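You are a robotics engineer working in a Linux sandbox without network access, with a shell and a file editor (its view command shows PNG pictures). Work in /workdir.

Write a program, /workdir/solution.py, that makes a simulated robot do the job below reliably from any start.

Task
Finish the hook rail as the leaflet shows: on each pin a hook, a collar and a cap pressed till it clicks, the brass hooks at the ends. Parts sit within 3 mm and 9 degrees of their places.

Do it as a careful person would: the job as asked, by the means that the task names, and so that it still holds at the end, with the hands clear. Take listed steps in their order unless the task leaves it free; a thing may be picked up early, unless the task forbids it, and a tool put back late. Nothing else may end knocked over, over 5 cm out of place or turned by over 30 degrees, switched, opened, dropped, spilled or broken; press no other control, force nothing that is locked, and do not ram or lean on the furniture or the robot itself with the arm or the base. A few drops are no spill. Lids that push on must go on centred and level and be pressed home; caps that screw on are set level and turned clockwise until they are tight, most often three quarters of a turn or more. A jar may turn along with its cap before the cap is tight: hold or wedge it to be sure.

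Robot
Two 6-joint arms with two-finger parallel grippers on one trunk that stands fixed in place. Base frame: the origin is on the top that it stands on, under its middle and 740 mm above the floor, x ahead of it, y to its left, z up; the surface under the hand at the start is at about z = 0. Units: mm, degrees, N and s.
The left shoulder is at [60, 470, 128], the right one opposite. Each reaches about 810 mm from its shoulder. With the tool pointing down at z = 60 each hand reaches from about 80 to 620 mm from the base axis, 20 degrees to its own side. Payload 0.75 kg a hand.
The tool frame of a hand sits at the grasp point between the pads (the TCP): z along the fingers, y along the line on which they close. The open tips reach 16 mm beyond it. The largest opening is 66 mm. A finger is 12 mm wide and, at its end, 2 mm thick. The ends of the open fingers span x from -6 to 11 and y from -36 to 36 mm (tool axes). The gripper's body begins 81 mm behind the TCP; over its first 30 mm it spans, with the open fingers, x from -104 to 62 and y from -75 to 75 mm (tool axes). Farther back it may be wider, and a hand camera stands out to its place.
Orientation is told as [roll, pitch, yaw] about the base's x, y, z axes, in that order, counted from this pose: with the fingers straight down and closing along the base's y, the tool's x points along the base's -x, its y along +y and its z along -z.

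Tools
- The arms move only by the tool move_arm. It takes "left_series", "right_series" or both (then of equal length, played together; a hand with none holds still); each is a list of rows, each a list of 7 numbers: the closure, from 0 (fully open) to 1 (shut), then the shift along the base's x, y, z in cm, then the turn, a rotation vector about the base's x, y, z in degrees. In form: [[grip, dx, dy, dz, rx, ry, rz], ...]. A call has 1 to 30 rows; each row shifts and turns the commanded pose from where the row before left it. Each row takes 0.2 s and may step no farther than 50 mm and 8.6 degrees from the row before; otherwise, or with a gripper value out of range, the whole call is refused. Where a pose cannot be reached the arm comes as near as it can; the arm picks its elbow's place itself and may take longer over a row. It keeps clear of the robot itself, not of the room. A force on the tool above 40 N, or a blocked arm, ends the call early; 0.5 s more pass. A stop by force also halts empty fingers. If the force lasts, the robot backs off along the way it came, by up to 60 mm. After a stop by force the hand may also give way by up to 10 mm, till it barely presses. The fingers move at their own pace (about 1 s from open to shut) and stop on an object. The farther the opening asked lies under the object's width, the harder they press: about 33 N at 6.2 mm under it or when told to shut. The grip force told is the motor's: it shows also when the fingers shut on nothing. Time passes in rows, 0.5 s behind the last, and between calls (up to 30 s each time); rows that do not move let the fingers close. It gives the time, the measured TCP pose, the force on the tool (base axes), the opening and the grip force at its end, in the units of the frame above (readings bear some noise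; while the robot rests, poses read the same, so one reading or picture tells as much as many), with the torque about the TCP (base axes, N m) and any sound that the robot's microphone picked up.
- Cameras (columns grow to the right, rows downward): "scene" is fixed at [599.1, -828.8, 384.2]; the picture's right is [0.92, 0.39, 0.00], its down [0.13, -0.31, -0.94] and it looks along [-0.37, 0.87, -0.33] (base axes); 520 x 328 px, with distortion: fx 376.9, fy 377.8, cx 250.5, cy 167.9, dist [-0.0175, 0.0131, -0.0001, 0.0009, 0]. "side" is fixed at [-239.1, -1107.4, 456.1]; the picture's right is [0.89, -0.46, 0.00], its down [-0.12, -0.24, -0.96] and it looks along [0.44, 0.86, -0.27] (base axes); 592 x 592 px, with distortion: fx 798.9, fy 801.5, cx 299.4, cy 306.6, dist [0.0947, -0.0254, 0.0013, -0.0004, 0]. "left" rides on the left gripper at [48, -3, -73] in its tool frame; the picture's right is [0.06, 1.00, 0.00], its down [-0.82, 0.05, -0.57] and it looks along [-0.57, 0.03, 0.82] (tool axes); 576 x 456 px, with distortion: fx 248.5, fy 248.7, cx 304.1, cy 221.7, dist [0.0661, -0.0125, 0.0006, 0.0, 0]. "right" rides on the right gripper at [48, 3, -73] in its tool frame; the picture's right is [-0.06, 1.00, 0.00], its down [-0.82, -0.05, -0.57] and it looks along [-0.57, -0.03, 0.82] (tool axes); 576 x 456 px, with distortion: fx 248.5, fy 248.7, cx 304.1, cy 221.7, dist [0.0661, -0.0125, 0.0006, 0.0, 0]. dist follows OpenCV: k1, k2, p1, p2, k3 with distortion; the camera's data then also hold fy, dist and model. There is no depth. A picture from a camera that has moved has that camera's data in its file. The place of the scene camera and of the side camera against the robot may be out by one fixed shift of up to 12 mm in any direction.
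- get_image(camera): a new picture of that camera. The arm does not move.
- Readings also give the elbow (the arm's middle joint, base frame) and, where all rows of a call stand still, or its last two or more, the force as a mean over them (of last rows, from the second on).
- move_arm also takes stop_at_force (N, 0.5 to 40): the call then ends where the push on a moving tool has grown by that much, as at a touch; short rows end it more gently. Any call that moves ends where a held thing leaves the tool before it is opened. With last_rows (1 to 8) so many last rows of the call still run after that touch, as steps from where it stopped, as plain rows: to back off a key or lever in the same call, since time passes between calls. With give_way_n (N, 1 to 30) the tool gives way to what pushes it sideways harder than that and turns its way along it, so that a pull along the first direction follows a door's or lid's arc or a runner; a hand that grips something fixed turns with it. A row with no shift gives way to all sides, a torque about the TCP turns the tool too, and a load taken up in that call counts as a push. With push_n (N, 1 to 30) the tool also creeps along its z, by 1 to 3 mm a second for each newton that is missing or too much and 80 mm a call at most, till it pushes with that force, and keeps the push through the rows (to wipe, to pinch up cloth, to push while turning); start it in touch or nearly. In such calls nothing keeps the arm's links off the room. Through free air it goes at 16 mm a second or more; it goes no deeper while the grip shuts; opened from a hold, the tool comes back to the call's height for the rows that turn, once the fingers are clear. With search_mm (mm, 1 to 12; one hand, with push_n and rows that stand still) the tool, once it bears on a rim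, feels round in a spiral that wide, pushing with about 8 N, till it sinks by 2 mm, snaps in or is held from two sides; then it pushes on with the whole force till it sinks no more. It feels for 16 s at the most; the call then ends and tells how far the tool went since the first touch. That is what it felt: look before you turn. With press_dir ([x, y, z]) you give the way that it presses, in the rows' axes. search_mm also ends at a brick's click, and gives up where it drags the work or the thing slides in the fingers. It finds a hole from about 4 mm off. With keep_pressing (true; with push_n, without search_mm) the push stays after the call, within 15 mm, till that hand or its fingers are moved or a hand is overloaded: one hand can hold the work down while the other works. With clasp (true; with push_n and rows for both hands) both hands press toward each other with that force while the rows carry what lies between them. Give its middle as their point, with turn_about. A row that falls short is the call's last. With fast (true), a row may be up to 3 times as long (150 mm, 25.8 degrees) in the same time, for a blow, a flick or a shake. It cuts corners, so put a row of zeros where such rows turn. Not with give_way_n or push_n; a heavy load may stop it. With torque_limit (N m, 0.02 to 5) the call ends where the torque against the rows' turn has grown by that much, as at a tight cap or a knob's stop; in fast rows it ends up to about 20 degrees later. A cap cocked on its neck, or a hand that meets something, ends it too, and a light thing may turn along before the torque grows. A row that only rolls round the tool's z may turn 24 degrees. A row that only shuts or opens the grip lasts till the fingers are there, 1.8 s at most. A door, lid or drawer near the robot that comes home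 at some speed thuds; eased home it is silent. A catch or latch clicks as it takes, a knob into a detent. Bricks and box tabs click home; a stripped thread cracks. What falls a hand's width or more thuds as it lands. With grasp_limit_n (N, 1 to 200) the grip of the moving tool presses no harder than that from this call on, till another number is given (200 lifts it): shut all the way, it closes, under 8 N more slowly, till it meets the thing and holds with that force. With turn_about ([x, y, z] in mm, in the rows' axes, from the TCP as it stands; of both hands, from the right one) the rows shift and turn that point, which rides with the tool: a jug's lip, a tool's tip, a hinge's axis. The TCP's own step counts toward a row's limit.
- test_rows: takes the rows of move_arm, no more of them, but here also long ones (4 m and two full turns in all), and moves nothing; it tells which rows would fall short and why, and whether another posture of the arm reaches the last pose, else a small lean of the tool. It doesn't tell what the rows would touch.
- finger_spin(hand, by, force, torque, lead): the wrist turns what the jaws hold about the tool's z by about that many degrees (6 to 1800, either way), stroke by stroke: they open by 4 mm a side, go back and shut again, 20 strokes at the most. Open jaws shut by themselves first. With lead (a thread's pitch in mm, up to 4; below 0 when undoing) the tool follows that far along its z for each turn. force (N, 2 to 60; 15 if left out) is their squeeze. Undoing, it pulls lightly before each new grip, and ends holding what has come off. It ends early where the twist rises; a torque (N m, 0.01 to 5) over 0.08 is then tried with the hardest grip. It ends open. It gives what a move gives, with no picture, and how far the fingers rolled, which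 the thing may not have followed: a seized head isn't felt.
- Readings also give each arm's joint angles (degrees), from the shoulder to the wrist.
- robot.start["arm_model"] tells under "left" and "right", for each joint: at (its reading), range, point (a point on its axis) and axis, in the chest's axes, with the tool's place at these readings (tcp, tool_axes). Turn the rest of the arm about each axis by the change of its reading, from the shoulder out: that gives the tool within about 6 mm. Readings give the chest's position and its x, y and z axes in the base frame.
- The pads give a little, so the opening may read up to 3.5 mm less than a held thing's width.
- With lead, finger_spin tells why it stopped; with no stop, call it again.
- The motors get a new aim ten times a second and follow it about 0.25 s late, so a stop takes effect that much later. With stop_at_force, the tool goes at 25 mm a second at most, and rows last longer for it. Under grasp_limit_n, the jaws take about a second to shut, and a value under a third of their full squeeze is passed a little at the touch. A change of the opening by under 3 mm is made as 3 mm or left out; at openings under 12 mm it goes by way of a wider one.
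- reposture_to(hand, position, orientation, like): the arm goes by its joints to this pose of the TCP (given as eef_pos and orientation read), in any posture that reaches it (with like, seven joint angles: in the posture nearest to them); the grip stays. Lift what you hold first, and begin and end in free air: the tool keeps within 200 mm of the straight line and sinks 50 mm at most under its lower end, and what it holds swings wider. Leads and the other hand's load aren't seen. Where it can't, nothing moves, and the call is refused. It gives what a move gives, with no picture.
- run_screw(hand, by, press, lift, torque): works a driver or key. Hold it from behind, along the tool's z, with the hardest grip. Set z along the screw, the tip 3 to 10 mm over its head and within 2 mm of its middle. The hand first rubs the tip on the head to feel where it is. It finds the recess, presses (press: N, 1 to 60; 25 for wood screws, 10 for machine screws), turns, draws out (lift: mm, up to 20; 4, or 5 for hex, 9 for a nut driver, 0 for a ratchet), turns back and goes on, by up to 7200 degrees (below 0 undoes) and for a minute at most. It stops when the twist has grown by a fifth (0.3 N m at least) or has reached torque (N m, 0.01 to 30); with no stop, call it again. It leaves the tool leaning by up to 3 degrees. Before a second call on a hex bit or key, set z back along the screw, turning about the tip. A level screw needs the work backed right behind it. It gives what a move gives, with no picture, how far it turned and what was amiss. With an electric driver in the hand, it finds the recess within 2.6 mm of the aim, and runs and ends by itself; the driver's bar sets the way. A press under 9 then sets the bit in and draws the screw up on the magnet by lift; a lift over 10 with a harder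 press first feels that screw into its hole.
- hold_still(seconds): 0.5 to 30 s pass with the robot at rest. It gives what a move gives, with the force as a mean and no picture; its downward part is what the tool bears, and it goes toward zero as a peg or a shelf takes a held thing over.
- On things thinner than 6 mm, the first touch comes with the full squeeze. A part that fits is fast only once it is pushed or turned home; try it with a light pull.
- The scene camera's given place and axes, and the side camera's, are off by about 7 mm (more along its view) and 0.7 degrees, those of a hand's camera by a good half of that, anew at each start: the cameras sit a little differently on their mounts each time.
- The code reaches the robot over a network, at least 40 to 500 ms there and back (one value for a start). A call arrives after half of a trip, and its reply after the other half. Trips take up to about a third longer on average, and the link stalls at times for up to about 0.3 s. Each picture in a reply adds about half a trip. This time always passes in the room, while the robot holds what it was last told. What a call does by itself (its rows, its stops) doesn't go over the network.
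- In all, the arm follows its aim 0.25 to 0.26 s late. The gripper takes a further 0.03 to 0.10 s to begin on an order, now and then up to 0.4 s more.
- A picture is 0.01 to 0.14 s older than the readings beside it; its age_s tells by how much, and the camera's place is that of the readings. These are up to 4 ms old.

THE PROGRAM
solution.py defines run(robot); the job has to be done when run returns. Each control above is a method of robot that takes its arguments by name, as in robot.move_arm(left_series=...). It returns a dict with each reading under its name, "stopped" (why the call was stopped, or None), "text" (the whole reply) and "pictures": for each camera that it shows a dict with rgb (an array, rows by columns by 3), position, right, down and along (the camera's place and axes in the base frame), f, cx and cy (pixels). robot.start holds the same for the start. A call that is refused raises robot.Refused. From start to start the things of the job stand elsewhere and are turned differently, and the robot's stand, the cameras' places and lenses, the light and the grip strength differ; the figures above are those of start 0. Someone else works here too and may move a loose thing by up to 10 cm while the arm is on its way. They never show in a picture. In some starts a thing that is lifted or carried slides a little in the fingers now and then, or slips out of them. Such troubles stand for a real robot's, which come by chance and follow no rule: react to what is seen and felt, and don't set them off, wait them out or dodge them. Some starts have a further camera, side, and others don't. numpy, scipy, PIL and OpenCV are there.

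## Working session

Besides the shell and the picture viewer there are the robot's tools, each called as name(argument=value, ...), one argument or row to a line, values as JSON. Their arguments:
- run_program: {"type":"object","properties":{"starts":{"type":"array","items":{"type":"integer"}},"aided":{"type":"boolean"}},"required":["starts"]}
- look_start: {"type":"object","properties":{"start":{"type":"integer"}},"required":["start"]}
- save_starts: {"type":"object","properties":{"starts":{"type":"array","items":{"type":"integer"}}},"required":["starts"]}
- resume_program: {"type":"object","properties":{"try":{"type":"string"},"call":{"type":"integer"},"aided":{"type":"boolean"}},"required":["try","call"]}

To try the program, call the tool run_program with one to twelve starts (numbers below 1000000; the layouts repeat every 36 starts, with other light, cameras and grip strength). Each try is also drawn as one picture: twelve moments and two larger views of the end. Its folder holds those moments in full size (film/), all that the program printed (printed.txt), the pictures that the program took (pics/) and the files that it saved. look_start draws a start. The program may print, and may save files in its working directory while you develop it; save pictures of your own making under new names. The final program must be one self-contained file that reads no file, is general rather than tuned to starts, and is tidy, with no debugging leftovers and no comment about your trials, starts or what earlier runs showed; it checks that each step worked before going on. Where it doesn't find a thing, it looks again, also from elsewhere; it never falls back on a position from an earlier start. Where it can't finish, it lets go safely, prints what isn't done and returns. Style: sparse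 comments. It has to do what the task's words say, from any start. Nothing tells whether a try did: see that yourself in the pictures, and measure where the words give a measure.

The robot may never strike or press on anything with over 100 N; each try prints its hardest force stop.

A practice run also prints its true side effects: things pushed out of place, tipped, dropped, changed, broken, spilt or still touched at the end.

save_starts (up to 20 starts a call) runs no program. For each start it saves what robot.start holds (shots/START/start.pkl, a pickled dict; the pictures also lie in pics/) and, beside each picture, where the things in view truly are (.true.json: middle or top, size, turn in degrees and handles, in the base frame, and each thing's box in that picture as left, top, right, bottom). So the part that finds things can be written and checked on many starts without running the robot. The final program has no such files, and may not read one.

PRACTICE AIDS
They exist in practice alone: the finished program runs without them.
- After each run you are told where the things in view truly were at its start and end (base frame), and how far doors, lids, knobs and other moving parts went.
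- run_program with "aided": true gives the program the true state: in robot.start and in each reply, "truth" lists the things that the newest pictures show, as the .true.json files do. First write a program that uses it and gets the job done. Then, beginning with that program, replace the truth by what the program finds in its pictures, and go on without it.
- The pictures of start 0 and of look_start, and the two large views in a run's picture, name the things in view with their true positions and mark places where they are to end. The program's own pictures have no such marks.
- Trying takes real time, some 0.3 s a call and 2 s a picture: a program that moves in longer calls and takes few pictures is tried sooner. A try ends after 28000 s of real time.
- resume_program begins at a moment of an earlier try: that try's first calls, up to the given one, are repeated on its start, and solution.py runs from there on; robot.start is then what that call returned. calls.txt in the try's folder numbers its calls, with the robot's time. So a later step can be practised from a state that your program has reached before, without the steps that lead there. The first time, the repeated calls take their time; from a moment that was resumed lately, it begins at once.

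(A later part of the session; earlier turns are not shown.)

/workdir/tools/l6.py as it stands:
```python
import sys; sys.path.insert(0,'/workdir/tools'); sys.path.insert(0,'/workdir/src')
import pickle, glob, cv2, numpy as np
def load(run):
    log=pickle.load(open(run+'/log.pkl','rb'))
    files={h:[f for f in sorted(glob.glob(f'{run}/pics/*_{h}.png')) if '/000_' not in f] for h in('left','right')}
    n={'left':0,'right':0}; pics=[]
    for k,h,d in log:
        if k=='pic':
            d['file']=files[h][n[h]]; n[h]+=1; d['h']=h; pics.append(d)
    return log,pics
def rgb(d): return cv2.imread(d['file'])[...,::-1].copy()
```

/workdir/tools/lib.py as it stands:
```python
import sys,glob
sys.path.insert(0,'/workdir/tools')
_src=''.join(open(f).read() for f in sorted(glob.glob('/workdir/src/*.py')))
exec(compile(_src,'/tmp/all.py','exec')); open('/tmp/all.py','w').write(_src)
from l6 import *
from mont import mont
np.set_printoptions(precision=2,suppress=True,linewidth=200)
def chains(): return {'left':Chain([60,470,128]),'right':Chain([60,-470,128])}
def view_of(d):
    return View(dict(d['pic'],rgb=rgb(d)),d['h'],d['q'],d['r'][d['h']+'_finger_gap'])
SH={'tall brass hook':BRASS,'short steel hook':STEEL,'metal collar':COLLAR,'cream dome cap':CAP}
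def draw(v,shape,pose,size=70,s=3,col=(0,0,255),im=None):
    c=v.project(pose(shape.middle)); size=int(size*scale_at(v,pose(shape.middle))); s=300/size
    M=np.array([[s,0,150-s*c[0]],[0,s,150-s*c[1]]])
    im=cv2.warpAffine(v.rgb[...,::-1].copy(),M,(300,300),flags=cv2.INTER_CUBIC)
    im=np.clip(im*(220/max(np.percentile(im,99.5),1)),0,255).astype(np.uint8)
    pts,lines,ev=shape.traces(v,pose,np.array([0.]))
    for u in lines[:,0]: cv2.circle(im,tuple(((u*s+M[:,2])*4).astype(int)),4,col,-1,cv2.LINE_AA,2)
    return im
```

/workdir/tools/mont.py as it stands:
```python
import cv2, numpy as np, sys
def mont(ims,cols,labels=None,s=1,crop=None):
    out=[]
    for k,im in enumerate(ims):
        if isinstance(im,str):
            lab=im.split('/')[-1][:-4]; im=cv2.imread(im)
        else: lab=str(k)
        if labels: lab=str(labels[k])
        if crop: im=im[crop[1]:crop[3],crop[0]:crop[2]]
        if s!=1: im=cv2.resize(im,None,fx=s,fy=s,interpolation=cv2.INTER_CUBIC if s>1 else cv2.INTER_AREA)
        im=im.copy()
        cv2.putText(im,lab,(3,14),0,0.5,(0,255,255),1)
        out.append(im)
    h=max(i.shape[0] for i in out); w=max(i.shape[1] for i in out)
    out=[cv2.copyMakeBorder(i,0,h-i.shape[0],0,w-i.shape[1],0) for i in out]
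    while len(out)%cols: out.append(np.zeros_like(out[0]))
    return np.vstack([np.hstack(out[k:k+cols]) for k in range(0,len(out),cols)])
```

run_program(
  starts=[1,2,3,5,6,8,9,12,18,19,22,30],
  aided=true,
)

```text
start 1: the program ran to its end; ended at 1374 s after 604 calls; force stops 0; side effects: none; picture: runs/012_start1/film.png
truly, at the start (base frame, mm): tall brass hook middle [309.0, 410.0, 47.0], turned -90.0 degrees; metal collar middle [465.0, -200.0, 23.0], turned -90.0 degrees; short steel hook middle [379.0, 417.0, 38.0], turned 131.0 degrees; metal collar middle [509.0, -255.0, 23.0], turned -42.0 degrees; short steel hook middle [447.0, 400.0, 38.0], turned -99.0 degrees; metal collar middle [466.0, -376.0, 23.0], turned 13.0 degrees; short steel hook middle [425.0, 334.0, 38.0], turned -99.0 degrees; metal collar middle [427.0, -237.0, 23.0], turned -69.0 degrees; tall brass hook middle [309.0, 340.0, 47.0], turned -90.0 degrees; metal collar middle [405.0, -331.0, 23.0], turned 92.0 degrees; cream dome cap middle [371.0, -187.0, 26.0], turned -78.0 degrees; cream dome cap middle [335.0, -260.0, 26.0], turned -90.0 degrees; cream dome cap middle [365.0, -322.0, 26.0], turned 146.0 degrees; cream dome cap middle [255.0, -164.0, 26.0], turned -126.0 degrees; cream dome cap middle [280.0, -290.0, 26.0], turned -90.0 degrees; pinned red rail middle [365.0, 60.0, 36.0], turned -90.0 degrees
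truly, at the end (base frame, mm): tall brass hook middle [362.0, -101.0, 64.0], turned -90.0 degrees; metal collar middle [377.0, -101.0, 42.0], turned -52.0 degrees; short steel hook middle [360.0, -22.0, 55.0], turned -90.0 degrees; metal collar middle [377.0, 59.0, 42.0], turned -146.0 degrees; short steel hook middle [360.0, 59.0, 55.0], turned -90.0 degrees; metal collar middle [377.0, 220.0, 42.0], turned -68.0 degrees; short steel hook middle [361.0, 139.0, 55.0], turned -89.0 degrees; metal collar middle [377.0, -21.0, 42.0], turned -71.0 degrees; tall brass hook middle [361.0, 221.0, 64.0], turned -90.0 degrees; metal collar middle [377.0, 140.0, 42.0], turned 2.0 degrees; cream dome cap middle [377.0, -101.0, 55.0], turned 134.0 degrees; cream dome cap middle [377.0, 60.0, 55.0], turned 152.0 degrees; cream dome cap middle [377.0, 221.0, 55.0], turned 37.0 degrees; cream dome cap middle [377.0, -21.0, 55.0], turned -117.0 degrees; cream dome cap middle [377.0, 140.0, 55.0], turned 156.0 degrees; green cloth middle [343.0, -562.0, 19.0], its own corners [[441.0, -643.0, 1.0], [351.0, -503.0, 4.0], [385.0, -471.0, 18.0], [211.0, -664.0, 1.0]], 31% lying open
Not done: cap on pin 2

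start 2: the program ran to its end; ended at 1335 s after 537 calls; force stops 0; side effects: none; picture: runs/012_start2/film.png
truly, at the start (base frame, mm): tall brass hook middle [309.0, 410.0, 47.0], turned -90.0 degrees; metal collar middle [454.0, -221.0, 23.0], turned -63.0 degrees; short steel hook middle [403.0, 541.0, 6.0], turned 140.0 degrees; metal collar middle [505.0, -278.0, 23.0], turned 28.0 degrees; short steel hook middle [387.0, 371.0, 38.0], turned -1.0 degrees; metal collar middle [465.0, -320.0, 23.0], turned -90.0 degrees; short steel hook middle [483.0, 310.0, 38.0], turned 30.0 degrees; metal collar middle [399.0, -242.0, 23.0], turned -44.0 degrees; tall brass hook middle [309.0, 340.0, 47.0], turned -90.0 degrees; metal collar middle [410.0, -322.0, 23.0], turned 119.0 degrees; cream dome cap middle [365.0, -223.0, 26.0], turned 16.0 degrees; cream dome cap middle [312.0, -244.0, 26.0], turned -28.0 degrees; cream dome cap middle [311.0, -332.0, 26.0], turned -57.0 degrees; cream dome cap middle [231.0, -173.0, 26.0], turned 68.0 degrees; cream dome cap middle [280.0, -290.0, 26.0], turned -90.0 degrees; pinned red rail middle [365.0, 60.0, 36.0], turned -90.0 degrees
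truly, at the end (base frame, mm): tall brass hook middle [363.0, -100.0, 64.0], turned -90.0 degrees; metal collar middle [379.0, -100.0, 42.0], turned -42.0 degrees; short steel hook middle [363.0, -20.0, 55.0], turned -90.0 degrees; metal collar middle [379.0, 60.0, 42.0], turned -52.0 degrees; short steel hook middle [365.0, 61.0, 55.0], turned -89.0 degrees; metal collar middle [379.0, 222.0, 42.0], turned 178.0 degrees; short steel hook middle [363.0, 141.0, 55.0], turned -89.0 degrees; metal collar middle [379.0, -20.0, 42.0], turned -20.0 degrees; tall brass hook middle [363.0, 221.0, 64.0], turned -90.0 degrees; metal collar middle [379.0, 141.0, 42.0], turned 21.0 degrees; cream dome cap middle [379.0, -100.0, 55.0], turned -177.0 degrees; cream dome cap middle [379.0, 61.0, 55.0], turned -145.0 degrees; cream dome cap middle [379.0, 222.0, 55.0], turned -156.0 degrees; cream dome cap middle [379.0, -20.0, 55.0], turned 112.0 degrees; cream dome cap middle [379.0, 141.0, 55.0], turned 151.0 degrees; green cloth middle [342.0, -562.0, 19.0], its own corners [[440.0, -643.0, 1.0], [351.0, -503.0, 4.0], [385.0, -471.0, 18.0], [210.0, -664.0, 1.0]], 31% lying open
The hook rail is finished.

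start 3: the program ran to its end; ended at 1484 s after 628 calls; force stops 0; side effects: none; picture: runs/012_start3/film.png
truly, at the start (base frame, mm): tall brass hook middle [309.0, 410.0, 47.0], turned -90.0 degrees; metal collar middle [535.0, -224.0, 5.0], turned 105.0 degrees; short steel hook middle [401.0, 495.0, 38.0], turned 14.0 degrees; metal collar middle [465.0, -260.0, 23.0], turned -90.0 degrees; short steel hook middle [532.0, 450.0, 12.0], turned -172.0 degrees; metal collar middle [524.0, -272.0, 7.0], turned 80.0 degrees; short steel hook middle [483.0, 284.0, 38.0], turned -177.0 degrees; metal collar middle [425.0, -186.0, 23.0], turned -91.0 degrees; tall brass hook middle [309.0, 340.0, 47.0], turned -90.0 degrees; metal collar middle [388.0, -286.0, 23.0], turned -177.0 degrees; cream dome cap middle [369.0, -227.0, 26.0], turned -148.0 degrees; cream dome cap middle [325.0, -257.0, 26.0], turned 33.0 degrees; cream dome cap middle [307.0, -330.0, 26.0], turned -82.0 degrees; cream dome cap middle [279.0, -116.0, 26.0], turned -47.0 degrees; cream dome cap middle [280.0, -290.0, 26.0], turned -90.0 degrees; pinned red rail middle [365.0, 60.0, 36.0], turned -90.0 degrees
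truly, at the end (base frame, mm): tall brass hook middle [364.0, -101.0, 64.0], turned -90.0 degrees; metal collar middle [379.0, 60.0, 42.0], turned 38.0 degrees; short steel hook middle [362.0, 60.0, 55.0], turned -90.0 degrees; metal collar middle [379.0, -20.0, 42.0], turned -70.0 degrees; short steel hook middle [364.0, -20.0, 55.0], turned -91.0 degrees; metal collar middle [379.0, 221.0, 42.0], turned -65.0 degrees; short steel hook middle [363.0, 141.0, 55.0], turned -89.0 degrees; metal collar middle [379.0, -100.0, 42.0], turned -69.0 degrees; tall brass hook middle [363.0, 222.0, 64.0], turned -90.0 degrees; metal collar middle [379.0, 141.0, 42.0], turned 67.0 degrees; cream dome cap middle [379.0, 60.0, 55.0], turned 106.0 degrees; cream dome cap middle [379.0, 141.0, 55.0], turned -80.0 degrees; cream dome cap middle [379.0, -20.0, 55.0], turned 26.0 degrees; cream dome cap middle [379.0, -101.0, 55.0], turned 91.0 degrees; cream dome cap middle [379.0, 221.0, 55.0], turned 176.0 degrees; green cloth middle [342.0, -562.0, 19.0], its own corners [[440.0, -643.0, 1.0], [351.0, -503.0, 4.0], [385.0, -471.0, 18.0], [210.0, -664.0, 1.0]], 31% lying open
The hook rail is finished.

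start 5: the program ran to its end; ended at 1303 s after 616 calls; force stops 0; side effects: none; picture: runs/012_start5/film.png
truly, at the start (base frame, mm): tall brass hook middle [309.0, 360.0, 47.0], turned -90.0 degrees; metal collar middle [534.0, -256.0, 5.0], turned -141.0 degrees; short steel hook middle [489.0, 412.0, 38.0], turned -24.0 degrees; metal collar middle [439.0, -316.0, 23.0], turned 111.0 degrees; short steel hook middle [482.0, 347.0, 38.0], turned -113.0 degrees; metal collar middle [465.0, -370.0, 23.0], turned -90.0 degrees; short steel hook middle [535.0, 285.0, 28.0], turned -91.0 degrees; metal collar middle [410.0, -235.0, 23.0], turned -11.0 degrees; tall brass hook middle [309.0, 290.0, 47.0], turned -90.0 degrees; metal collar middle [419.0, -411.0, 23.0], turned -17.0 degrees; cream dome cap middle [372.0, -258.0, 26.0], turned 169.0 degrees; cream dome cap middle [301.0, -279.0, 26.0], turned 76.0 degrees; cream dome cap middle [383.0, -344.0, 26.0], turned 28.0 degrees; cream dome cap middle [272.0, -202.0, 26.0], turned -2.0 degrees; cream dome cap middle [282.0, -372.0, 26.0], turned -143.0 degrees; pinned red rail middle [365.0, 10.0, 36.0], turned -90.0 degrees
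truly, at the end (base frame, mm): tall brass hook middle [362.0, -151.0, 64.0], turned -90.0 degrees; metal collar middle [377.0, -71.0, 42.0], turned -147.0 degrees; short steel hook middle [361.0, -71.0, 55.0], turned -90.0 degrees; metal collar middle [377.0, 10.0, 42.0], turned 22.0 degrees; short steel hook middle [361.0, 90.0, 55.0], turned -90.0 degrees; metal collar middle [378.0, 90.0, 42.0], turned 156.0 degrees; short steel hook middle [362.0, 9.0, 55.0], turned -90.0 degrees; metal collar middle [377.0, -151.0, 42.0], turned -2.0 degrees; tall brass hook middle [361.0, 171.0, 64.0], turned -90.0 degrees; metal collar middle [377.0, 171.0, 42.0], turned -102.0 degrees; cream dome cap middle [377.0, -151.0, 55.0], turned -27.0 degrees; cream dome cap middle [377.0, 10.0, 55.0], turned -45.0 degrees; cream dome cap middle [377.0, 90.0, 55.0], turned -75.0 degrees; cream dome cap middle [377.0, -71.0, 55.0], turned 2.0 degrees; cream dome cap middle [377.0, 171.0, 55.0], turned 149.0 degrees; green cloth middle [343.0, -612.0, 19.0], its own corners [[441.0, -693.0, 1.0], [351.0, -553.0, 4.0], [385.0, -521.0, 18.0], [211.0, -714.0, 1.0]], 31% lying open
Not done: cap on pin 3

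start 6: the program ran to its end; ended at 2078 s after 768 calls; force stops 0; side effects: none; picture: runs/012_start6/film.png
truly, at the start (base frame, mm): tall brass hook middle [309.0, 410.0, 47.0], turned -90.0 degrees; metal collar middle [494.0, -172.0, 23.0], turned -26.0 degrees; short steel hook middle [484.0, 440.0, 38.0], turned 100.0 degrees; metal collar middle [540.0, -248.0, 5.0], turned -73.0 degrees; short steel hook middle [450.0, 365.0, 38.0], turned -136.0 degrees; metal collar middle [489.0, -328.0, 23.0], turned 147.0 degrees; short steel hook middle [568.0, 294.0, 6.0], turned 163.0 degrees; metal collar middle [431.0, -242.0, 23.0], turned 134.0 degrees; tall brass hook middle [309.0, 340.0, 47.0], turned -90.0 degrees; metal collar middle [434.0, -386.0, 7.0], turned -177.0 degrees; cream dome cap middle [374.0, -205.0, 26.0], turned 4.0 degrees; cream dome cap middle [358.0, -292.0, 26.0], turned 44.0 degrees; cream dome cap middle [334.0, -350.0, 26.0], turned -134.0 degrees; cream dome cap middle [287.0, -195.0, 26.0], turned -175.0 degrees; cream dome cap middle [280.0, -290.0, 26.0], turned -90.0 degrees; pinned red rail middle [365.0, 60.0, 36.0], turned -90.0 degrees
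truly, at the end (base frame, mm): tall brass hook middle [363.0, -100.0, 64.0], turned -92.0 degrees; metal collar middle [378.0, -101.0, 42.0], turned 169.0 degrees; short steel hook middle [362.0, 60.0, 55.0], turned -90.0 degrees; metal collar middle [378.0, 141.0, 42.0], turned 93.0 degrees; short steel hook middle [362.0, 141.0, 55.0], turned -90.0 degrees; metal collar middle [378.0, 222.0, 42.0], turned 57.0 degrees; metal collar middle [379.0, 60.0, 42.0], turned 25.0 degrees; tall brass hook middle [362.0, 221.0, 64.0], turned -90.0 degrees; metal collar middle [434.0, -386.0, 7.0], turned -177.0 degrees; cream dome cap middle [378.0, -100.0, 55.0], turned 167.0 degrees; cream dome cap middle [358.0, -292.0, 26.0], turned 44.0 degrees; cream dome cap middle [378.0, 61.0, 55.0], turned 130.0 degrees; cream dome cap middle [378.0, 141.0, 55.0], turned 70.0 degrees; cream dome cap middle [379.0, 222.0, 55.0], turned 167.0 degrees; green cloth middle [342.0, -562.0, 19.0], its own corners [[440.0, -643.0, 1.0], [351.0, -503.0, 4.0], [385.0, -471.0, 18.0], [210.0, -664.0, 1.0]], 31% lying open; pinned red rail middle [365.0, 61.0, 36.0], turned -90.0 degrees
Not done: steel hook on pin 2
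Not done: collar on pin 2
Not done: cap on pin 2

start 8: the program ran to its end; ended at 1602 s after 661 calls; force stops 0; side effects: none; picture: runs/012_start8/film.png
truly, at the start (base frame, mm): tall brass hook middle [309.0, 510.0, 47.0], turned -90.0 degrees; metal collar middle [495.0, -65.0, 23.0], turned 180.0 degrees; short steel hook middle [408.0, 582.0, 38.0], turned -72.0 degrees; metal collar middle [499.0, -182.0, 23.0], turned -146.0 degrees; short steel hook middle [486.0, 523.0, 38.0], turned 2.0 degrees; metal collar middle [470.0, -254.0, 23.0], turned 56.0 degrees; short steel hook middle [504.0, 442.0, 38.0], turned 98.0 degrees; metal collar middle [435.0, -132.0, 23.0], turned 78.0 degrees; tall brass hook middle [309.0, 440.0, 47.0], turned -90.0 degrees; metal collar middle [414.0, -168.0, 23.0], turned 77.0 degrees; cream dome cap middle [369.0, -89.0, 26.0], turned -94.0 degrees; cream dome cap middle [334.0, -126.0, 26.0], turned 124.0 degrees; cream dome cap middle [367.0, -254.0, 26.0], turned -118.0 degrees; cream dome cap middle [208.0, -100.0, 26.0], turned 6.0 degrees; cream dome cap middle [244.0, -271.0, 26.0], turned -92.0 degrees; pinned red rail middle [365.0, 160.0, 36.0], turned -90.0 degrees
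truly, at the end (base frame, mm): tall brass hook middle [361.0, 322.0, 64.0], turned -90.0 degrees; metal collar middle [378.0, 0.0, 42.0], turned 67.0 degrees; short steel hook middle [361.0, 81.0, 55.0], turned -90.0 degrees; metal collar middle [377.0, 242.0, 42.0], turned 111.0 degrees; short steel hook middle [361.0, 161.0, 55.0], turned -90.0 degrees; metal collar middle [377.0, 322.0, 42.0], turned -32.0 degrees; short steel hook middle [362.0, 241.0, 55.0], turned -89.0 degrees; metal collar middle [377.0, 81.0, 42.0], turned -46.0 degrees; tall brass hook middle [363.0, 0.0, 64.0], turned -91.0 degrees; metal collar middle [377.0, 161.0, 42.0], turned -25.0 degrees; cream dome cap middle [378.0, 0.0, 55.0], turned 153.0 degrees; cream dome cap middle [378.0, 80.0, 55.0], turned 8.0 degrees; cream dome cap middle [377.0, 241.0, 55.0], turned 141.0 degrees; cream dome cap middle [377.0, 161.0, 55.0], turned -131.0 degrees; cream dome cap middle [377.0, 322.0, 55.0], turned 153.0 degrees; green cloth middle [343.0, -462.0, 19.0], its own corners [[441.0, -543.0, 1.0], [351.0, -403.0, 4.0], [385.0, -371.0, 18.0], [211.0, -564.0, 1.0]], 31% lying open
The hook rail is finished.

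start 9: the program ran to its end; ended at 1578 s after 689 calls; force stops 0; side effects: none; picture: runs/012_start9/film.png
truly, at the start (base frame, mm): tall brass hook middle [309.0, 460.0, 47.0], turned -90.0 degrees; metal collar middle [495.0, -175.0, 23.0], turned -163.0 degrees; short steel hook middle [499.0, 475.0, 38.0], turned -106.0 degrees; metal collar middle [483.0, -215.0, 23.0], turned -74.0 degrees; short steel hook middle [395.0, 433.0, 38.0], turned 54.0 degrees; metal collar middle [521.0, -339.0, 7.0], turned -87.0 degrees; short steel hook middle [452.0, 340.0, 38.0], turned 166.0 degrees; metal collar middle [401.0, -206.0, 23.0], turned -87.0 degrees; tall brass hook middle [309.0, 390.0, 47.0], turned -90.0 degrees; metal collar middle [450.0, -321.0, 23.0], turned -35.0 degrees; cream dome cap middle [384.0, -149.0, 26.0], turned -135.0 degrees; cream dome cap middle [334.0, -237.0, 26.0], turned -52.0 degrees; cream dome cap middle [335.0, -363.0, 8.0], turned -35.0 degrees; cream dome cap middle [279.0, -214.0, 26.0], turned -179.0 degrees; cream dome cap middle [280.0, -387.0, 8.0], turned 179.0 degrees; pinned red rail middle [365.0, 110.0, 36.0], turned -90.0 degrees
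truly, at the end (base frame, mm): tall brass hook middle [361.0, -50.0, 64.0], turned -92.0 degrees; metal collar middle [377.0, 29.0, 42.0], turned 87.0 degrees; short steel hook middle [362.0, 30.0, 55.0], turned -90.0 degrees; metal collar middle [377.0, 110.0, 42.0], turned -177.0 degrees; short steel hook middle [362.0, 111.0, 55.0], turned -90.0 degrees; metal collar middle [378.0, 271.0, 42.0], turned 100.0 degrees; short steel hook middle [363.0, 190.0, 55.0], turned -89.0 degrees; metal collar middle [377.0, -50.0, 42.0], turned 66.0 degrees; tall brass hook middle [361.0, 271.0, 64.0], turned -90.0 degrees; metal collar middle [377.0, 191.0, 42.0], turned -139.0 degrees; cream dome cap middle [377.0, -51.0, 55.0], turned 30.0 degrees; cream dome cap middle [377.0, 110.0, 55.0], turned -159.0 degrees; cream dome cap middle [378.0, 271.0, 55.0], turned -161.0 degrees; cream dome cap middle [377.0, 30.0, 55.0], turned 69.0 degrees; cream dome cap middle [378.0, 191.0, 55.0], turned 88.0 degrees; green cloth middle [342.0, -512.0, 19.0], its own corners [[440.0, -593.0, 1.0], [351.0, -453.0, 4.0], [385.0, -413.0, 11.0], [210.0, -614.0, 1.0]], 31% lying open
Not done: cap on pin 2

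start 12: the program ran to its end; ended at 1666 s after 691 calls; force stops 0; side effects: none; picture: runs/012_start12/film.png
truly, at the start (base frame, mm): tall brass hook middle [309.0, 410.0, 47.0], turned -90.0 degrees; metal collar middle [465.0, -200.0, 23.0], turned -90.0 degrees; short steel hook middle [499.0, 435.0, 38.0], turned -65.0 degrees; metal collar middle [498.0, -239.0, 23.0], turned -55.0 degrees; short steel hook middle [424.0, 413.0, 38.0], turned 108.0 degrees; metal collar middle [445.0, -343.0, 23.0], turned 1.0 degrees; short steel hook middle [543.0, 308.0, 6.0], turned -96.0 degrees; metal collar middle [412.0, -262.0, 23.0], turned 145.0 degrees; tall brass hook middle [309.0, 340.0, 47.0], turned -90.0 degrees; metal collar middle [411.0, -315.0, 23.0], turned 75.0 degrees; cream dome cap middle [309.0, -156.0, 26.0], turned -12.0 degrees; cream dome cap middle [309.0, -258.0, 26.0], turned -17.0 degrees; cream dome cap middle [341.0, -308.0, 26.0], turned 99.0 degrees; cream dome cap middle [245.0, -122.0, 26.0], turned 92.0 degrees; cream dome cap middle [280.0, -290.0, 26.0], turned -90.0 degrees; pinned red rail middle [365.0, 60.0, 36.0], turned -90.0 degrees
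truly, at the end (base frame, mm): tall brass hook middle [361.0, -101.0, 64.0], turned -89.0 degrees; metal collar middle [377.0, -100.0, 42.0], turned -68.0 degrees; short steel hook middle [361.0, 61.0, 55.0], turned -90.0 degrees; metal collar middle [377.0, 142.0, 42.0], turned -136.0 degrees; short steel hook middle [361.0, 141.0, 55.0], turned -90.0 degrees; metal collar middle [377.0, 222.0, 42.0], turned -93.0 degrees; short steel hook middle [361.0, -19.0, 55.0], turned -90.0 degrees; metal collar middle [377.0, -20.0, 42.0], turned 157.0 degrees; tall brass hook middle [361.0, 221.0, 64.0], turned -90.0 degrees; metal collar middle [377.0, 61.0, 42.0], turned -25.0 degrees; cream dome cap middle [377.0, -100.0, 55.0], turned 136.0 degrees; cream dome cap middle [377.0, 141.0, 55.0], turned -132.0 degrees; cream dome cap middle [377.0, 61.0, 55.0], turned -11.0 degrees; cream dome cap middle [377.0, -20.0, 55.0], turned 75.0 degrees; cream dome cap middle [377.0, 222.0, 55.0], turned 159.0 degrees; green cloth middle [342.0, -562.0, 19.0], its own corners [[440.0, -643.0, 1.0], [351.0, -503.0, 4.0], [385.0, -471.0, 18.0], [210.0, -664.0, 1.0]], 31% lying open
The hook rail is finished.

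start 18: the program ran to its end; ended at 1582 s after 696 calls; force stops 0; side effects: none; picture: runs/012_start18/film.png
truly, at the start (base frame, mm): tall brass hook middle [309.0, 410.0, 47.0], turned -90.0 degrees; metal collar middle [500.0, -235.0, 23.0], turned 88.0 degrees; short steel hook middle [437.0, 537.0, 6.0], turned 139.0 degrees; metal collar middle [503.0, -293.0, 23.0], turned -10.0 degrees; short steel hook middle [486.0, 390.0, 38.0], turned 43.0 degrees; metal collar middle [526.0, -374.0, 7.0], turned 96.0 degrees; short steel hook middle [541.0, 315.0, 20.0], turned -91.0 degrees; metal collar middle [420.0, -207.0, 23.0], turned -123.0 degrees; tall brass hook middle [309.0, 340.0, 47.0], turned -90.0 degrees; metal collar middle [410.0, -362.0, 23.0], turned 19.0 degrees; cream dome cap middle [330.0, -215.0, 26.0], turned 75.0 degrees; cream dome cap middle [336.0, -301.0, 26.0], turned 15.0 degrees; cream dome cap middle [361.0, -428.0, 7.0], turned 14.0 degrees; cream dome cap middle [296.0, -185.0, 26.0], turned 54.0 degrees; cream dome cap middle [299.0, -361.0, 26.0], turned -93.0 degrees; pinned red rail middle [365.0, 60.0, 36.0], turned -90.0 degrees
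truly, at the end (base frame, mm): tall brass hook middle [361.0, 222.0, 64.0], turned -90.0 degrees; metal collar middle [377.0, -19.0, 42.0], turned 110.0 degrees; short steel hook middle [360.0, -19.0, 55.0], turned -90.0 degrees; metal collar middle [377.0, 61.0, 42.0], turned -104.0 degrees; short steel hook middle [363.0, 61.0, 55.0], turned -91.0 degrees; metal collar middle [377.0, 141.0, 42.0], turned -22.0 degrees; short steel hook middle [361.0, 142.0, 55.0], turned -91.0 degrees; metal collar middle [377.0, -100.0, 42.0], turned -113.0 degrees; tall brass hook middle [361.0, -101.0, 64.0], turned -90.0 degrees; metal collar middle [377.0, 222.0, 42.0], turned -65.0 degrees; cream dome cap middle [377.0, -20.0, 55.0], turned 79.0 degrees; cream dome cap middle [377.0, 222.0, 55.0], turned -100.0 degrees; cream dome cap middle [377.0, 141.0, 55.0], turned -153.0 degrees; cream dome cap middle [377.0, -100.0, 55.0], turned -170.0 degrees; cream dome cap middle [377.0, 61.0, 55.0], turned 175.0 degrees; green cloth middle [342.0, -561.0, 19.0], its own corners [[441.0, -643.0, 1.0], [351.0, -503.0, 4.0], [374.0, -389.0, 3.0], [211.0, -664.0, 1.0]], 33% lying open
Not done: cap on pin 2

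start 19: the program ran to its end; ended at 2778 s after 760 calls; force stops 0; side effects: none; picture: runs/012_start19/film.png
truly, at the start (base frame, mm): tall brass hook middle [309.0, 310.0, 47.0], turned -90.0 degrees; metal collar middle [520.0, -270.0, 7.0], turned 87.0 degrees; short steel hook middle [465.0, 387.0, 38.0], turned -110.0 degrees; metal collar middle [446.0, -377.0, 23.0], turned 56.0 degrees; short steel hook middle [432.0, 280.0, 38.0], turned -90.0 degrees; metal collar middle [528.0, -467.0, 7.0], turned -95.0 degrees; short steel hook middle [499.0, 262.0, 38.0], turned 118.0 degrees; metal collar middle [426.0, -294.0, 23.0], turned 67.0 degrees; tall brass hook middle [309.0, 240.0, 47.0], turned -90.0 degrees; metal collar middle [407.0, -439.0, 23.0], turned 147.0 degrees; cream dome cap middle [366.0, -337.0, 26.0], turned 144.0 degrees; cream dome cap middle [335.0, -360.0, 26.0], turned -90.0 degrees; cream dome cap middle [329.0, -455.0, 26.0], turned 82.0 degrees; cream dome cap middle [298.0, -234.0, 26.0], turned 161.0 degrees; cream dome cap middle [280.0, -390.0, 26.0], turned -90.0 degrees; pinned red rail middle [365.0, -40.0, 36.0], turned -90.0 degrees
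truly, at the end (base frame, mm): tall brass hook middle [364.0, -200.0, 64.0], turned -90.0 degrees; metal collar middle [520.0, -270.0, 7.0], turned 87.0 degrees; short steel hook middle [362.0, -119.0, 55.0], turned -91.0 degrees; metal collar middle [379.0, -119.0, 42.0], turned 26.0 degrees; short steel hook middle [363.0, 41.0, 55.0], turned -89.0 degrees; metal collar middle [378.0, 41.0, 42.0], turned -134.0 degrees; short steel hook middle [363.0, -39.0, 55.0], turned -90.0 degrees; metal collar middle [379.0, -200.0, 42.0], turned 77.0 degrees; tall brass hook middle [362.0, 121.0, 64.0], turned -90.0 degrees; metal collar middle [379.0, -39.0, 42.0], turned -155.0 degrees; cream dome cap middle [434.0, -119.0, 25.0], turned -168.0 degrees; cream dome cap middle [378.0, 41.0, 55.0], turned -177.0 degrees; cream dome cap middle [378.0, -39.0, 55.0], turned 119.0 degrees; cream dome cap middle [379.0, -200.0, 55.0], turned -86.0 degrees; cream dome cap middle [280.0, -390.0, 26.0], turned -90.0 degrees; green cloth middle [343.0, -662.0, 17.0], its own corners [[412.0, -768.0, 2.0], [352.0, -601.0, 2.0], [384.0, -571.0, 17.0], [209.0, -760.0, 1.0]], 31% lying open
Not done: collar on pin 5
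Not done: cap on pin 2
Not done: cap on pin 5

start 22: the program ran to its end; ended at 1215 s after 548 calls; force stops 0; side effects: none; picture: runs/012_start22/film.png
truly, at the start (base frame, mm): tall brass hook middle [259.0, 310.0, 47.0], turned -90.0 degrees; metal collar middle [420.0, -342.0, 23.0], turned 6.0 degrees; short steel hook middle [439.0, 329.0, 38.0], turned 160.0 degrees; metal collar middle [428.0, -389.0, 23.0], turned -52.0 degrees; short steel hook middle [346.0, 273.0, 38.0], turned 160.0 degrees; metal collar middle [441.0, -435.0, 23.0], turned 111.0 degrees; short steel hook middle [432.0, 233.0, 38.0], turned 46.0 degrees; metal collar middle [372.0, -358.0, 23.0], turned 70.0 degrees; tall brass hook middle [259.0, 240.0, 47.0], turned -90.0 degrees; metal collar middle [354.0, -458.0, 23.0], turned -17.0 degrees; cream dome cap middle [266.0, -328.0, 26.0], turned 139.0 degrees; cream dome cap middle [315.0, -379.0, 26.0], turned -100.0 degrees; cream dome cap middle [270.0, -472.0, 26.0], turned -11.0 degrees; cream dome cap middle [175.0, -286.0, 26.0], turned 128.0 degrees; cream dome cap middle [241.0, -440.0, 26.0], turned 3.0 degrees; pinned red rail middle [315.0, -40.0, 36.0], turned -90.0 degrees
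truly, at the end (base frame, mm): tall brass hook middle [312.0, -201.0, 64.0], turned -90.0 degrees; metal collar middle [327.0, -121.0, 42.0], turned 87.0 degrees; short steel hook middle [311.0, -122.0, 55.0], turned -90.0 degrees; metal collar middle [327.0, -41.0, 40.0], turned 81.0 degrees; short steel hook middle [316.0, -51.0, 55.0], turned -96.0 degrees; metal collar middle [327.0, 40.0, 42.0], turned 68.0 degrees; short steel hook middle [311.0, 40.0, 55.0], turned -90.0 degrees; metal collar middle [327.0, -201.0, 42.0], turned -173.0 degrees; tall brass hook middle [311.0, 120.0, 64.0], turned -90.0 degrees; metal collar middle [327.0, 120.0, 42.0], turned -67.0 degrees; cream dome cap middle [327.0, -202.0, 55.0], turned -63.0 degrees; cream dome cap middle [327.0, 120.0, 55.0], turned -167.0 degrees; cream dome cap middle [327.0, 40.0, 55.0], turned -64.0 degrees; cream dome cap middle [327.0, -121.0, 55.0], turned 113.0 degrees; cream dome cap middle [327.0, -41.0, 55.0], turned 140.0 degrees; green cloth middle [293.0, -662.0, 19.0], its own corners [[391.0, -743.0, 1.0], [301.0, -603.0, 4.0], [335.0, -571.0, 18.0], [161.0, -764.0, 1.0]], 31% lying open
The hook rail is finished.

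start 30: the program ran to its end; ended at 1763 s after 681 calls; force stops 0; side effects: none; picture: runs/012_start30/film.png
truly, at the start (base frame, mm): tall brass hook middle [309.0, 410.0, 47.0], turned -90.0 degrees; metal collar middle [496.0, -202.0, 23.0], turned -90.0 degrees; short steel hook middle [361.0, 545.0, 6.0], turned 107.0 degrees; metal collar middle [510.0, -248.0, 23.0], turned -77.0 degrees; short steel hook middle [408.0, 366.0, 38.0], turned 70.0 degrees; metal collar middle [475.0, -354.0, 23.0], turned 19.0 degrees; short steel hook middle [534.0, 291.0, 20.0], turned -154.0 degrees; metal collar middle [388.0, -243.0, 23.0], turned 138.0 degrees; tall brass hook middle [309.0, 340.0, 47.0], turned -90.0 degrees; metal collar middle [432.0, -346.0, 23.0], turned 160.0 degrees; cream dome cap middle [342.0, -179.0, 26.0], turned -61.0 degrees; cream dome cap middle [371.0, -281.0, 26.0], turned -161.0 degrees; cream dome cap middle [328.0, -423.0, 7.0], turned 134.0 degrees; cream dome cap middle [278.0, -194.0, 26.0], turned -43.0 degrees; cream dome cap middle [298.0, -292.0, 26.0], turned 77.0 degrees; pinned red rail middle [365.0, 60.0, 36.0], turned -90.0 degrees
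truly, at the end (base frame, mm): tall brass hook middle [362.0, -100.0, 64.0], turned -90.0 degrees; metal collar middle [378.0, -20.0, 42.0], turned -66.0 degrees; short steel hook middle [362.0, 60.0, 55.0], turned -90.0 degrees; metal collar middle [378.0, 60.0, 42.0], turned 172.0 degrees; short steel hook middle [361.0, 140.0, 55.0], turned -90.0 degrees; metal collar middle [377.0, 222.0, 42.0], turned -67.0 degrees; short steel hook middle [362.0, -20.0, 55.0], turned -90.0 degrees; metal collar middle [379.0, -101.0, 42.0], turned 130.0 degrees; tall brass hook middle [361.0, 221.0, 64.0], turned -89.0 degrees; metal collar middle [377.0, 141.0, 42.0], turned 71.0 degrees; cream dome cap middle [379.0, -101.0, 55.0], turned 71.0 degrees; cream dome cap middle [377.0, 141.0, 55.0], turned 95.0 degrees; cream dome cap middle [378.0, 60.0, 55.0], turned -53.0 degrees; cream dome cap middle [378.0, -20.0, 55.0], turned 34.0 degrees; cream dome cap middle [377.0, 221.0, 55.0], turned -26.0 degrees; green cloth middle [342.0, -562.0, 19.0], its own corners [[440.0, -643.0, 1.0], [351.0, -503.0, 4.0], [388.0, -463.0, 8.0], [210.0, -664.0, 1.0]], 31% lying open
The hook rail is finished.
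```

```bash
cd /workdir; for s in 1 2 3 5 6 8 9 12 18 19 22 30; do echo "== $s: $(grep TROUBLE runs/012_start$s/trace.txt | sed 's/.*TROUBLE the //; s/.*TROUBLE //' | sort | uniq -c | tr -s ' ' | tr '\n' ';') $(tail -1 runs/012_start$s/trace.txt)"; done; for x in "1 1" "5 2" "9 1" "18 1"; do set -- $x; echo "-- start $1"; awk "/===== cap $2/{f=1;next} /=====/{f=0} f" runs/012_start$1/trace.txt | grep -v '  pin\|inspect\|grasp\|hover\|shut' | cut -c1-120; done
```

```text
== 1:  1373 c604 p113 END cpu 169.20
== 2:  1335 c537 p110 END cpu 162.50
== 3:  7 part is not where it was; 1483 c628 p129 END cpu 224.09
== 5:  1302 c616 p120 END cpu 165.05
== 6:  2 fingers did not get down to the part; 1 part did not go onto its pin; 1 part has slid in the fingers; 3 part is not where it was; 17 there is no room to grasp a steel hook; 2078 c768 p184 END cpu 654.31
== 8:  1601 c661 p122 END cpu 191.14
== 9:  4 part is not where it was; 1578 c689 p137 END cpu 276.23
== 12:  1 arm did not get to its place; 3 part is not where it was; 1666 c691 p138 END cpu 325.28
== 18:  1 part has slid in the fingers; 2 part is not where it was; 1581 c696 p135 END cpu 251.25
== 19:  2 part is not where it was; 1 there is no room to grasp a collar; 2777 c760 p227 END cpu 1335.99
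== 22:  1 part is not where it was; 1215 c548 p114 END cpu 202.68
== 30:  3 fingers did not get down to the part; 2 part is not where it was; 1762 c681 p131 END cpu 259.56
-- start 1
1027 c437 p91 weigh [0.52] 0.64 [0.65 -0.02 -0.03 0.23 0.40 0.02]
1027 c437 p91 sight 3 [364.1 61.2 0.28]
1032 c439 p91 over [-0.07 -0.53 24.0]
1037 c441 p91 entered True [0.37 0.76 14.1]
1040 c443 p91 !! snap None
1040 c443 p91 seated True [-0.30 0.21 13.2]
1042 c444 p91 press 9 -0.05 [1.6 0.40 3.7] 
1044 c445 p91 press 13 -0.04 [1.5 1.4 4.8] 
1045 c446 p91 press 17 -0.05 [4.3 6.0 9.8] 
1047 c447 p91 press 21 -0.06 [2.5 4.1 10.4] 
1049 c448 p91 press 25 -0.34 [1.5 3.6 12.5] 
1054 c452 p92 sight 3 [363.8 60.6 0.35]
1071 c462 p92 press 9 0.02 [5.4 6.6 8.4] 
1073 c463 p92 press 13 0.02 [8.9 13.4 13.1] 
1075 c464 p92 press 17 0.02 [6.4 7.6 10.6] 
1077 c465 p92 press 21 -0.05 [9.3 14.4 15.4] 
1078 c466 p92 press 25 -0.05 [1.2 2.6 14.5] 
-- start 5
1008 c472 p96 weigh [0.73] 0.85 [0.51 -0.13 -0.15 0.03 0.67 0.11]
1013 c474 p96 put [0.52 -0.02 0.60] <cap 1.00 252,-12,26 t0>
1060 c495 p99 weigh [0.53] 0.65 [0.28 0.07 -0.16 -0.08 0.75 -0.08]
1060 c495 p99 sight 3 [360.1 12.2 0.11]
1064 c497 p99 over [0.25 0.11 24.5]
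1066 c498 p99 entered True [-0.30 0.60 16.6]
1069 c500 p99 !! snap None
1069 c500 p99 seated True [0.08 0.31 14.0]
1070 c501 p99 press 9 -0.11 [1.0 -2.9 5.4] 
1072 c502 p99 press 13 -0.21 [-0.30 -0.70 7.7] 
1074 c503 p99 press 17 -0.21 [-5.6 7.5 3.7] 
1075 c504 p99 press 21 -0.21 [-1.7 2.5 12.2] 
1077 c505 p99 press 25 -0.30 [-6.4 8.4 10.8] 
1082 c509 p100 sight 3 [360.0 12.5 0.03]
1090 c514 p100 press 9 -0.20 [1.3 -1.5 4.7] 
1092 c515 p100 press 13 -0.20 [0.90 -0.20 6.2] 
1093 c516 p100 press 17 -0.20 [-1.6 3.2 5.3] 
1095 c517 p100 press 21 -0.31 [0.10 -0.40 11.0] 
1097 c518 p100 press 25 -0.31 [-1.2 1.4 13.7] 
-- start 9
985 c448 p92 weigh [0.72] 0.84 [-0.02 -0.04 -0.17 -0.19 0.39 -0.03]
992 c451 p92 put [-1.4 0.73 0.51] <cap 1.00 256,10,26 t0>
1034 c469 p95 weigh [0.62] 0.74 [0.06 0.03 -0.07 0.19 0.08 0.01]
1034 c469 p95 sight 3 [367.7 107.9 -0.19]
1041 c473 p95 over [-0.09 -0.26 22.6]
1043 c474 p95 entered True [-0.38 1.1 15.5]
1046 c476 p95 !! snap None
1046 c476 p95 seated True [-1.2 1.7 14.0]
1047 c477 p95 press 9 -0.08 [7.0 -7.5 6.0] 
1049 c478 p95 press 13 0.03 [-0.50 2.6 3.2] 
1050 c479 p95 press 17 -0.07 [10.8 -13.3 12.7] 
1052 c480 p95 press 21 0.02 [-0.40 1.6 8.7] 
1054 c481 p95 press 25 -0.08 [5.8 -8.9 16.3] 
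1058 c485 p96 sight 3 [366.2 109.5 -0.30]
1073 c495 p96 press 9 -0.76 [4.3 -5.5 6.6] 
1075 c496 p96 press 13 -0.77 [8.3 -10.1 9.0] 
1076 c497 p96 press 17 -0.78 [5.4 -4.7 11.4] 
1078 c498 p96 press 21 -0.77 [4.1 -7.1 13.3] 
1080 c499 p96 press 25 -0.68 [-3.0 4.4 10.0] 
-- start 18
1083 c482 p102 weigh [0.60] 0.72 [0.23 -0.11 -0.20 -0.05 0.71 0.01]
1083 c482 p102 sight 3 [366.6 60.7 0.04]
1093 c488 p102 over [0.23 -0.27 23.0]
1098 c490 p102 entered True [0.38 0.26 16.8]
1101 c492 p102 !! snap None
1101 c492 p102 seated True [-0.43 -0.70 12.7]
1103 c493 p102 press 9 -0.32 [6.1 8.3 5.4] 
1104 c494 p102 press 13 -0.30 [3.4 4.5 4.9] 
1106 c495 p102 press 17 -0.28 [-9.0 -9.5 2.0] 
1108 c496 p102 press 21 -0.30 [-4.2 -4.5 5.0] 
1109 c497 p102 press 25 -0.40 [9.3 13.4 16.1] 
1115 c501 p103 sight 3 [366.1 59.3 0.01]
1129 c510 p103 press 9 -0.20 [7.7 10.1 8.5] 
1131 c511 p103 press 13 -0.17 [-1.9 -0.30 5.5] 
1133 c512 p103 press 17 -0.27 [-8.4 -9.6 2.5] 
1134 c513 p103 press 21 -0.40 [-2.2 -3.6 8.4] 
1136 c514 p103 press 25 -0.43 [2.8 3.6 13.8] 
```

```bash
cd /workdir; awk "/===== steel hook 2/{f=1} /===== steel hook 1/{f=0} f" runs/012_start22/trace.txt | cut -c1-130; grep 'pin 2 ' runs/012_start22/trace.txt | cut -c1-110; awk "/===== collar 2/{f=1} /===== collar 3/{f=0} f" runs/012_start22/trace.txt | grep 'over \|entered\|seated'; cat > tools/pp.py <<'E'
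import sys,glob; sys.path.insert(0,'/workdir/tools')
from mont import *
def files(run): return sorted((f for f in glob.glob(f'/workdir/runs/{run}/pics/*.png') if '/000_' not in f),key=lambda f:int(f.split('/')[-1].split('_')[0]))
if __name__=='__main__':
    # pp.py cols scale crop|- run:p,p,p ...
    cols,s=int(sys.argv[1]),float(sys.argv[2]); crop=None if sys.argv[3]=='-' else list(map(int,sys.argv[3].split(',')))
    ims,labs=[],[]
    for a in sys.argv[4:]:
        run,ps=a.split(':'); F=files(run)
        for p in ps.split(','): ims.append(F[int(p)-1]); labs.append(run.split('start')[1]+' p'+p)
    cv2.imwrite('/tmp/m.png',mont(ims,cols,labs,s=s,crop=crop))
E
```

```text
308 c130 p37 ===== steel hook 2
312 c132 p38 inspect left 1 <steel 0.71 337,274,36 t0 |-9,1,-1 t0>
312 c132 p38 grasp True <w11 o36 pt[3.2 0.0 13.0] lean0 c0.4>
323 c135 p39 hover <steel 0.79 337,274,38 t0 |-8,2,0 t0> [0.71 0.92] [0.53 0.75 1.3 -0.00 0.00 0.00]
328 c138 p39 shut [0.27 0.15 0.67] 10.20 10.70
346 c143 p40 weigh [0.88] 1.00 [0.46 -0.39 -0.89 -0.10 1.0 -0.60]
346 c143 p40   pin 3 steel hook 0.64 [-1.0 0.73 0.39 -0.15 0.05 -0.92]
346 c143 p40 sight 3 [307.0 -39.5 0.35]
357 c150 p40 over [1.3 -2.6 33.8]
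358 c151 p40 entered True [0.83 -2.7 17.4]
362 c153 p40 seated True [1.3 -6.1 -0.22]
367 c157 p41   pin 2 steel hook 0.31 [-0.98 -2.3 0.06 -0.02 0.03 -7.4]
367 c157 p41   pin 3 steel hook 0.62 [-1.2 1.4 0.13 -0.19 -0.15 -0.86]
367 c157 p41 sight 3 [306.9 -39.5 0.37]
367 c157 p41   pin 2 steel hook 0.31 [-0.98 -2.3 0.06 -0.02 0.03 -7.4]
452 c193 p47   pin 2 steel hook 0.18 [-0.35 -2.0 -0.16 -0.05 0.33 -8.2]
472 c206 p48   pin 2 steel hook 0.21 [1.0 -1.7 -0.17 -0.01 0.29 -8.6]
568 c242 p57   pin 2 steel hook 0.21 [-0.04 -0.93 -0.15 -0.04 0.11 -6.0]
585 c253 p58   pin 2 steel hook 0.34 [-0.61 -0.78 -0.06 0.00 0.25 -7.7]
614 c265 p62   pin 2 steel hook 0.29 [-0.17 -1.8 -0.01 -0.03 0.01 -0.57]
634 c277 p63   pin 2 collar 0.79 [0.98 0.87 -0.05 -0.29 0.06 0.31]
705 c308 p70   pin 2 collar 0.82 [-0.00 -0.06 -0.03 -0.14 0.13 -0.19]
722 c318 p71   pin 2 collar 0.75 [0.65 -0.58 0.01 -0.16 0.23 -0.19]
886 c400 p85   pin 2 collar 0.83 [-0.18 -1.2 -0.02 0.05 0.26 -0.04]
902 c410 p86   pin 2 collar 0.87 [0.03 -1.1 -0.07 0.09 0.26 -0.11]
966 c435 p96   pin 2 collar 0.75 [-0.14 0.57 -0.01 -0.02 0.11 0.38]
985 c447 p97   pin 2 cap 0.60 [0.16 0.60 0.23 0.20 -0.07 -0.01]
1058 c482 p103   pin 2 cap 0.81 [-0.40 -1.1 0.11 -0.02 0.14 -0.50]
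1076 c494 p104   pin 2 cap 0.80 [-0.28 -0.67 0.11 -0.00 0.15 0.32]
602 c259 p61 hover <colla 0.76 425,-386,23 t2 |-3,3,0 t0> [0.69 0.81 0.85] [0.03 -0.28 0.38 0.02 -0.01 0.27]
620 c269 p62 over [-0.06 0.19 24.5]
625 c271 p62 entered True [0.25 -0.42 14.9]
629 c273 p62 seated True [0.68 0.15 3.5]
```

```bash
cd /workdir; cat > tools/calls.py <<'E'
import sys,pickle; sys.path.insert(0,'/workdir/tools')
from lib import *
start,log=pickle.load(open('/workdir/runs/'+sys.argv[1]+'/log.pkl','rb'))
for n in range(int(sys.argv[2]),int(sys.argv[3])):
    kind,a,r=log[n]
    if kind=='pic': print(n+1,'pic',a); continue
    (key,rows),=[(k,v) for k,v in a.items() if 'series' in k]; s=key[:-7]; rows=np.array(rows)
    print(n+1,s[0],len(rows),'d',(rows[:,1:4].sum(0)*10).round(1),rows[:,4:].sum(0).round(1),'->',r[s+'_eef_pos'],'q',np.array(r[s+'_joint angles'])[[0,1,3,4,5,6]],'F',r[s+'_contact_force'],'g',r[s+'_finger_gap'],r.get('heard') or '',r.get('stopped') or '')
E
python tools/calls.py 012_start22 139 156; python tools/pp.py 2 1 - 012_start22:40,41
```

```text
140 l 24 d [ -23.2 -110.9   64.5] [  6.1   0.1 -81.1] -> [329.1, 177.8, 122.8] q [48.9  8.5 99.7 -3.2 69.3 38.2] F [-6.2, 6.8, -2.5] g 10.2  
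141 l 23 d [ -28.1 -135.     2.3] [  6.2  -1.6 -98.3] -> [301.3, 42.8, 124.3] q [ 61.8  26.1  73.1  -3.1  78.2 -48. ] F [-5.8, 11.1, -2.1] g 10.2  
142 l 23 d [-17.7 -93.2 -25.7] [  3.1  -3.  -68.6] -> [283.3, -52.5, 83.4] q [  67.9   46.2   45.6   -3.    85.2 -111.6] F [2.3, -4.8, 0.0] g 10.2  
143 pic {'camera': 'left'}
144 l 4 d [ 1.6  1.3 -1.4] [ 0.2  1.  -0.6] -> [283.8, -51.4, 81.4] q [  67.5   46.8   45.    -2.    85.9 -112.6] F [6.8, -13.6, 2.3] g 10.2  
145 l 5 d [ 0.7 -0.1 -5.5] [ 0.5 -0.4  0. ] -> [286.1, -51.2, 82.7] q [  67.4   47.1   44.2   -2.6   86.4 -112.6] F [-5.1, 12.8, -4.0] g 10.2  
146 l 5 d [-0.1 -0.3 -1.2] [0.3 0.2 0. ] -> [285.8, -51.6, 75.7] q [  67.4   47.9   44.    -2.4   86.4 -112.6] F [-2.2, 6.6, -3.7] g 10.2  
147 l 4 d [ 0.2 -0.1 -0. ] [ 0.   0.  -0.1] -> [285.8, -51.7, 75.9] q [  67.4   47.9   44.    -2.4   86.4 -112.6] F [1.3, -4.2, -1.4] g 10.2  
148 l 4 d [-0.4  0.3  0.1] [ 0.1 -0.   0. ] -> [286.5, -50.9, 78.1] q [  67.5   47.9   43.6   -2.7   86.9 -112.6] F [-2.7, 10.9, -4.1] g 10.2  
149 l 4 d [-0.2 -0.4  0.8] [0.  0.1 0. ] -> [285.7, -51.3, 80.8] q [  67.5   48.    42.9   -2.5   87.6 -112.6] F [-4.5, 11.5, -3.2] g 10.2  
150 l 5 d [-0.  -0.3 -1.1] [0.2 0.1 0.1] -> [286.8, -53.3, 87.0] q [  67.5   48.2   41.2   -2.5   88.5 -112.6] F [-5.5, 13.1, -1.5] g 10.2  
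151 l 5 d [ 0.6 -1.1 -7.3] [ 0.9  0.4 -0. ] -> [286.5, -53.9, 70.7] q [  67.5   50.4   40.3   -2.5   88.8 -112.5] F [5.8, -12.8, 2.7] g 10.2  
152 l 8 d [  0.1  -2.3 -16. ] [-2.1 -0.4 -0.3] -> [286.9, -56.2, 60.3] q [  67.4   48.    46.7   -2.1   82.  -112.8] F [-1.7, 6.7, -0.3] g 10.2  
153 l 5 d [-0.  -1.8 -2.9] [ 0.1 -0.2 -0.1] -> [286.7, -56.8, 53.0] q [  67.5   49.1   46.1   -2.2   82.3 -112.8] F [5.0, -11.6, 2.9] g 10.2  
154 l 4 d [ 0.2 -1.6  1.8] [-0.1 -0.2  0. ] -> [286.5, -57.7, 54.7] q [  67.5   49.1   45.8   -2.2   82.3 -112.8] F [-3.6, 10.6, -2.5] g 10.2  
155 l 2 d [0. 0. 0.] [0. 0. 0.] -> [287.0, -58.6, 54.7] q [  67.5   49.1   45.8   -2.2   82.1 -112.8] F [5.6, -10.4, 1.8] g 36.2  
156 l 7 d [-0.4 -0.5 31.8] [-0.4 -0.2  0.1] -> [287.2, -59.4, 87.1] q [  67.5   48.6   40.5   -2.3   87.5 -112.7] F [4.7, -11.7, 3.1] g 36.2  
```

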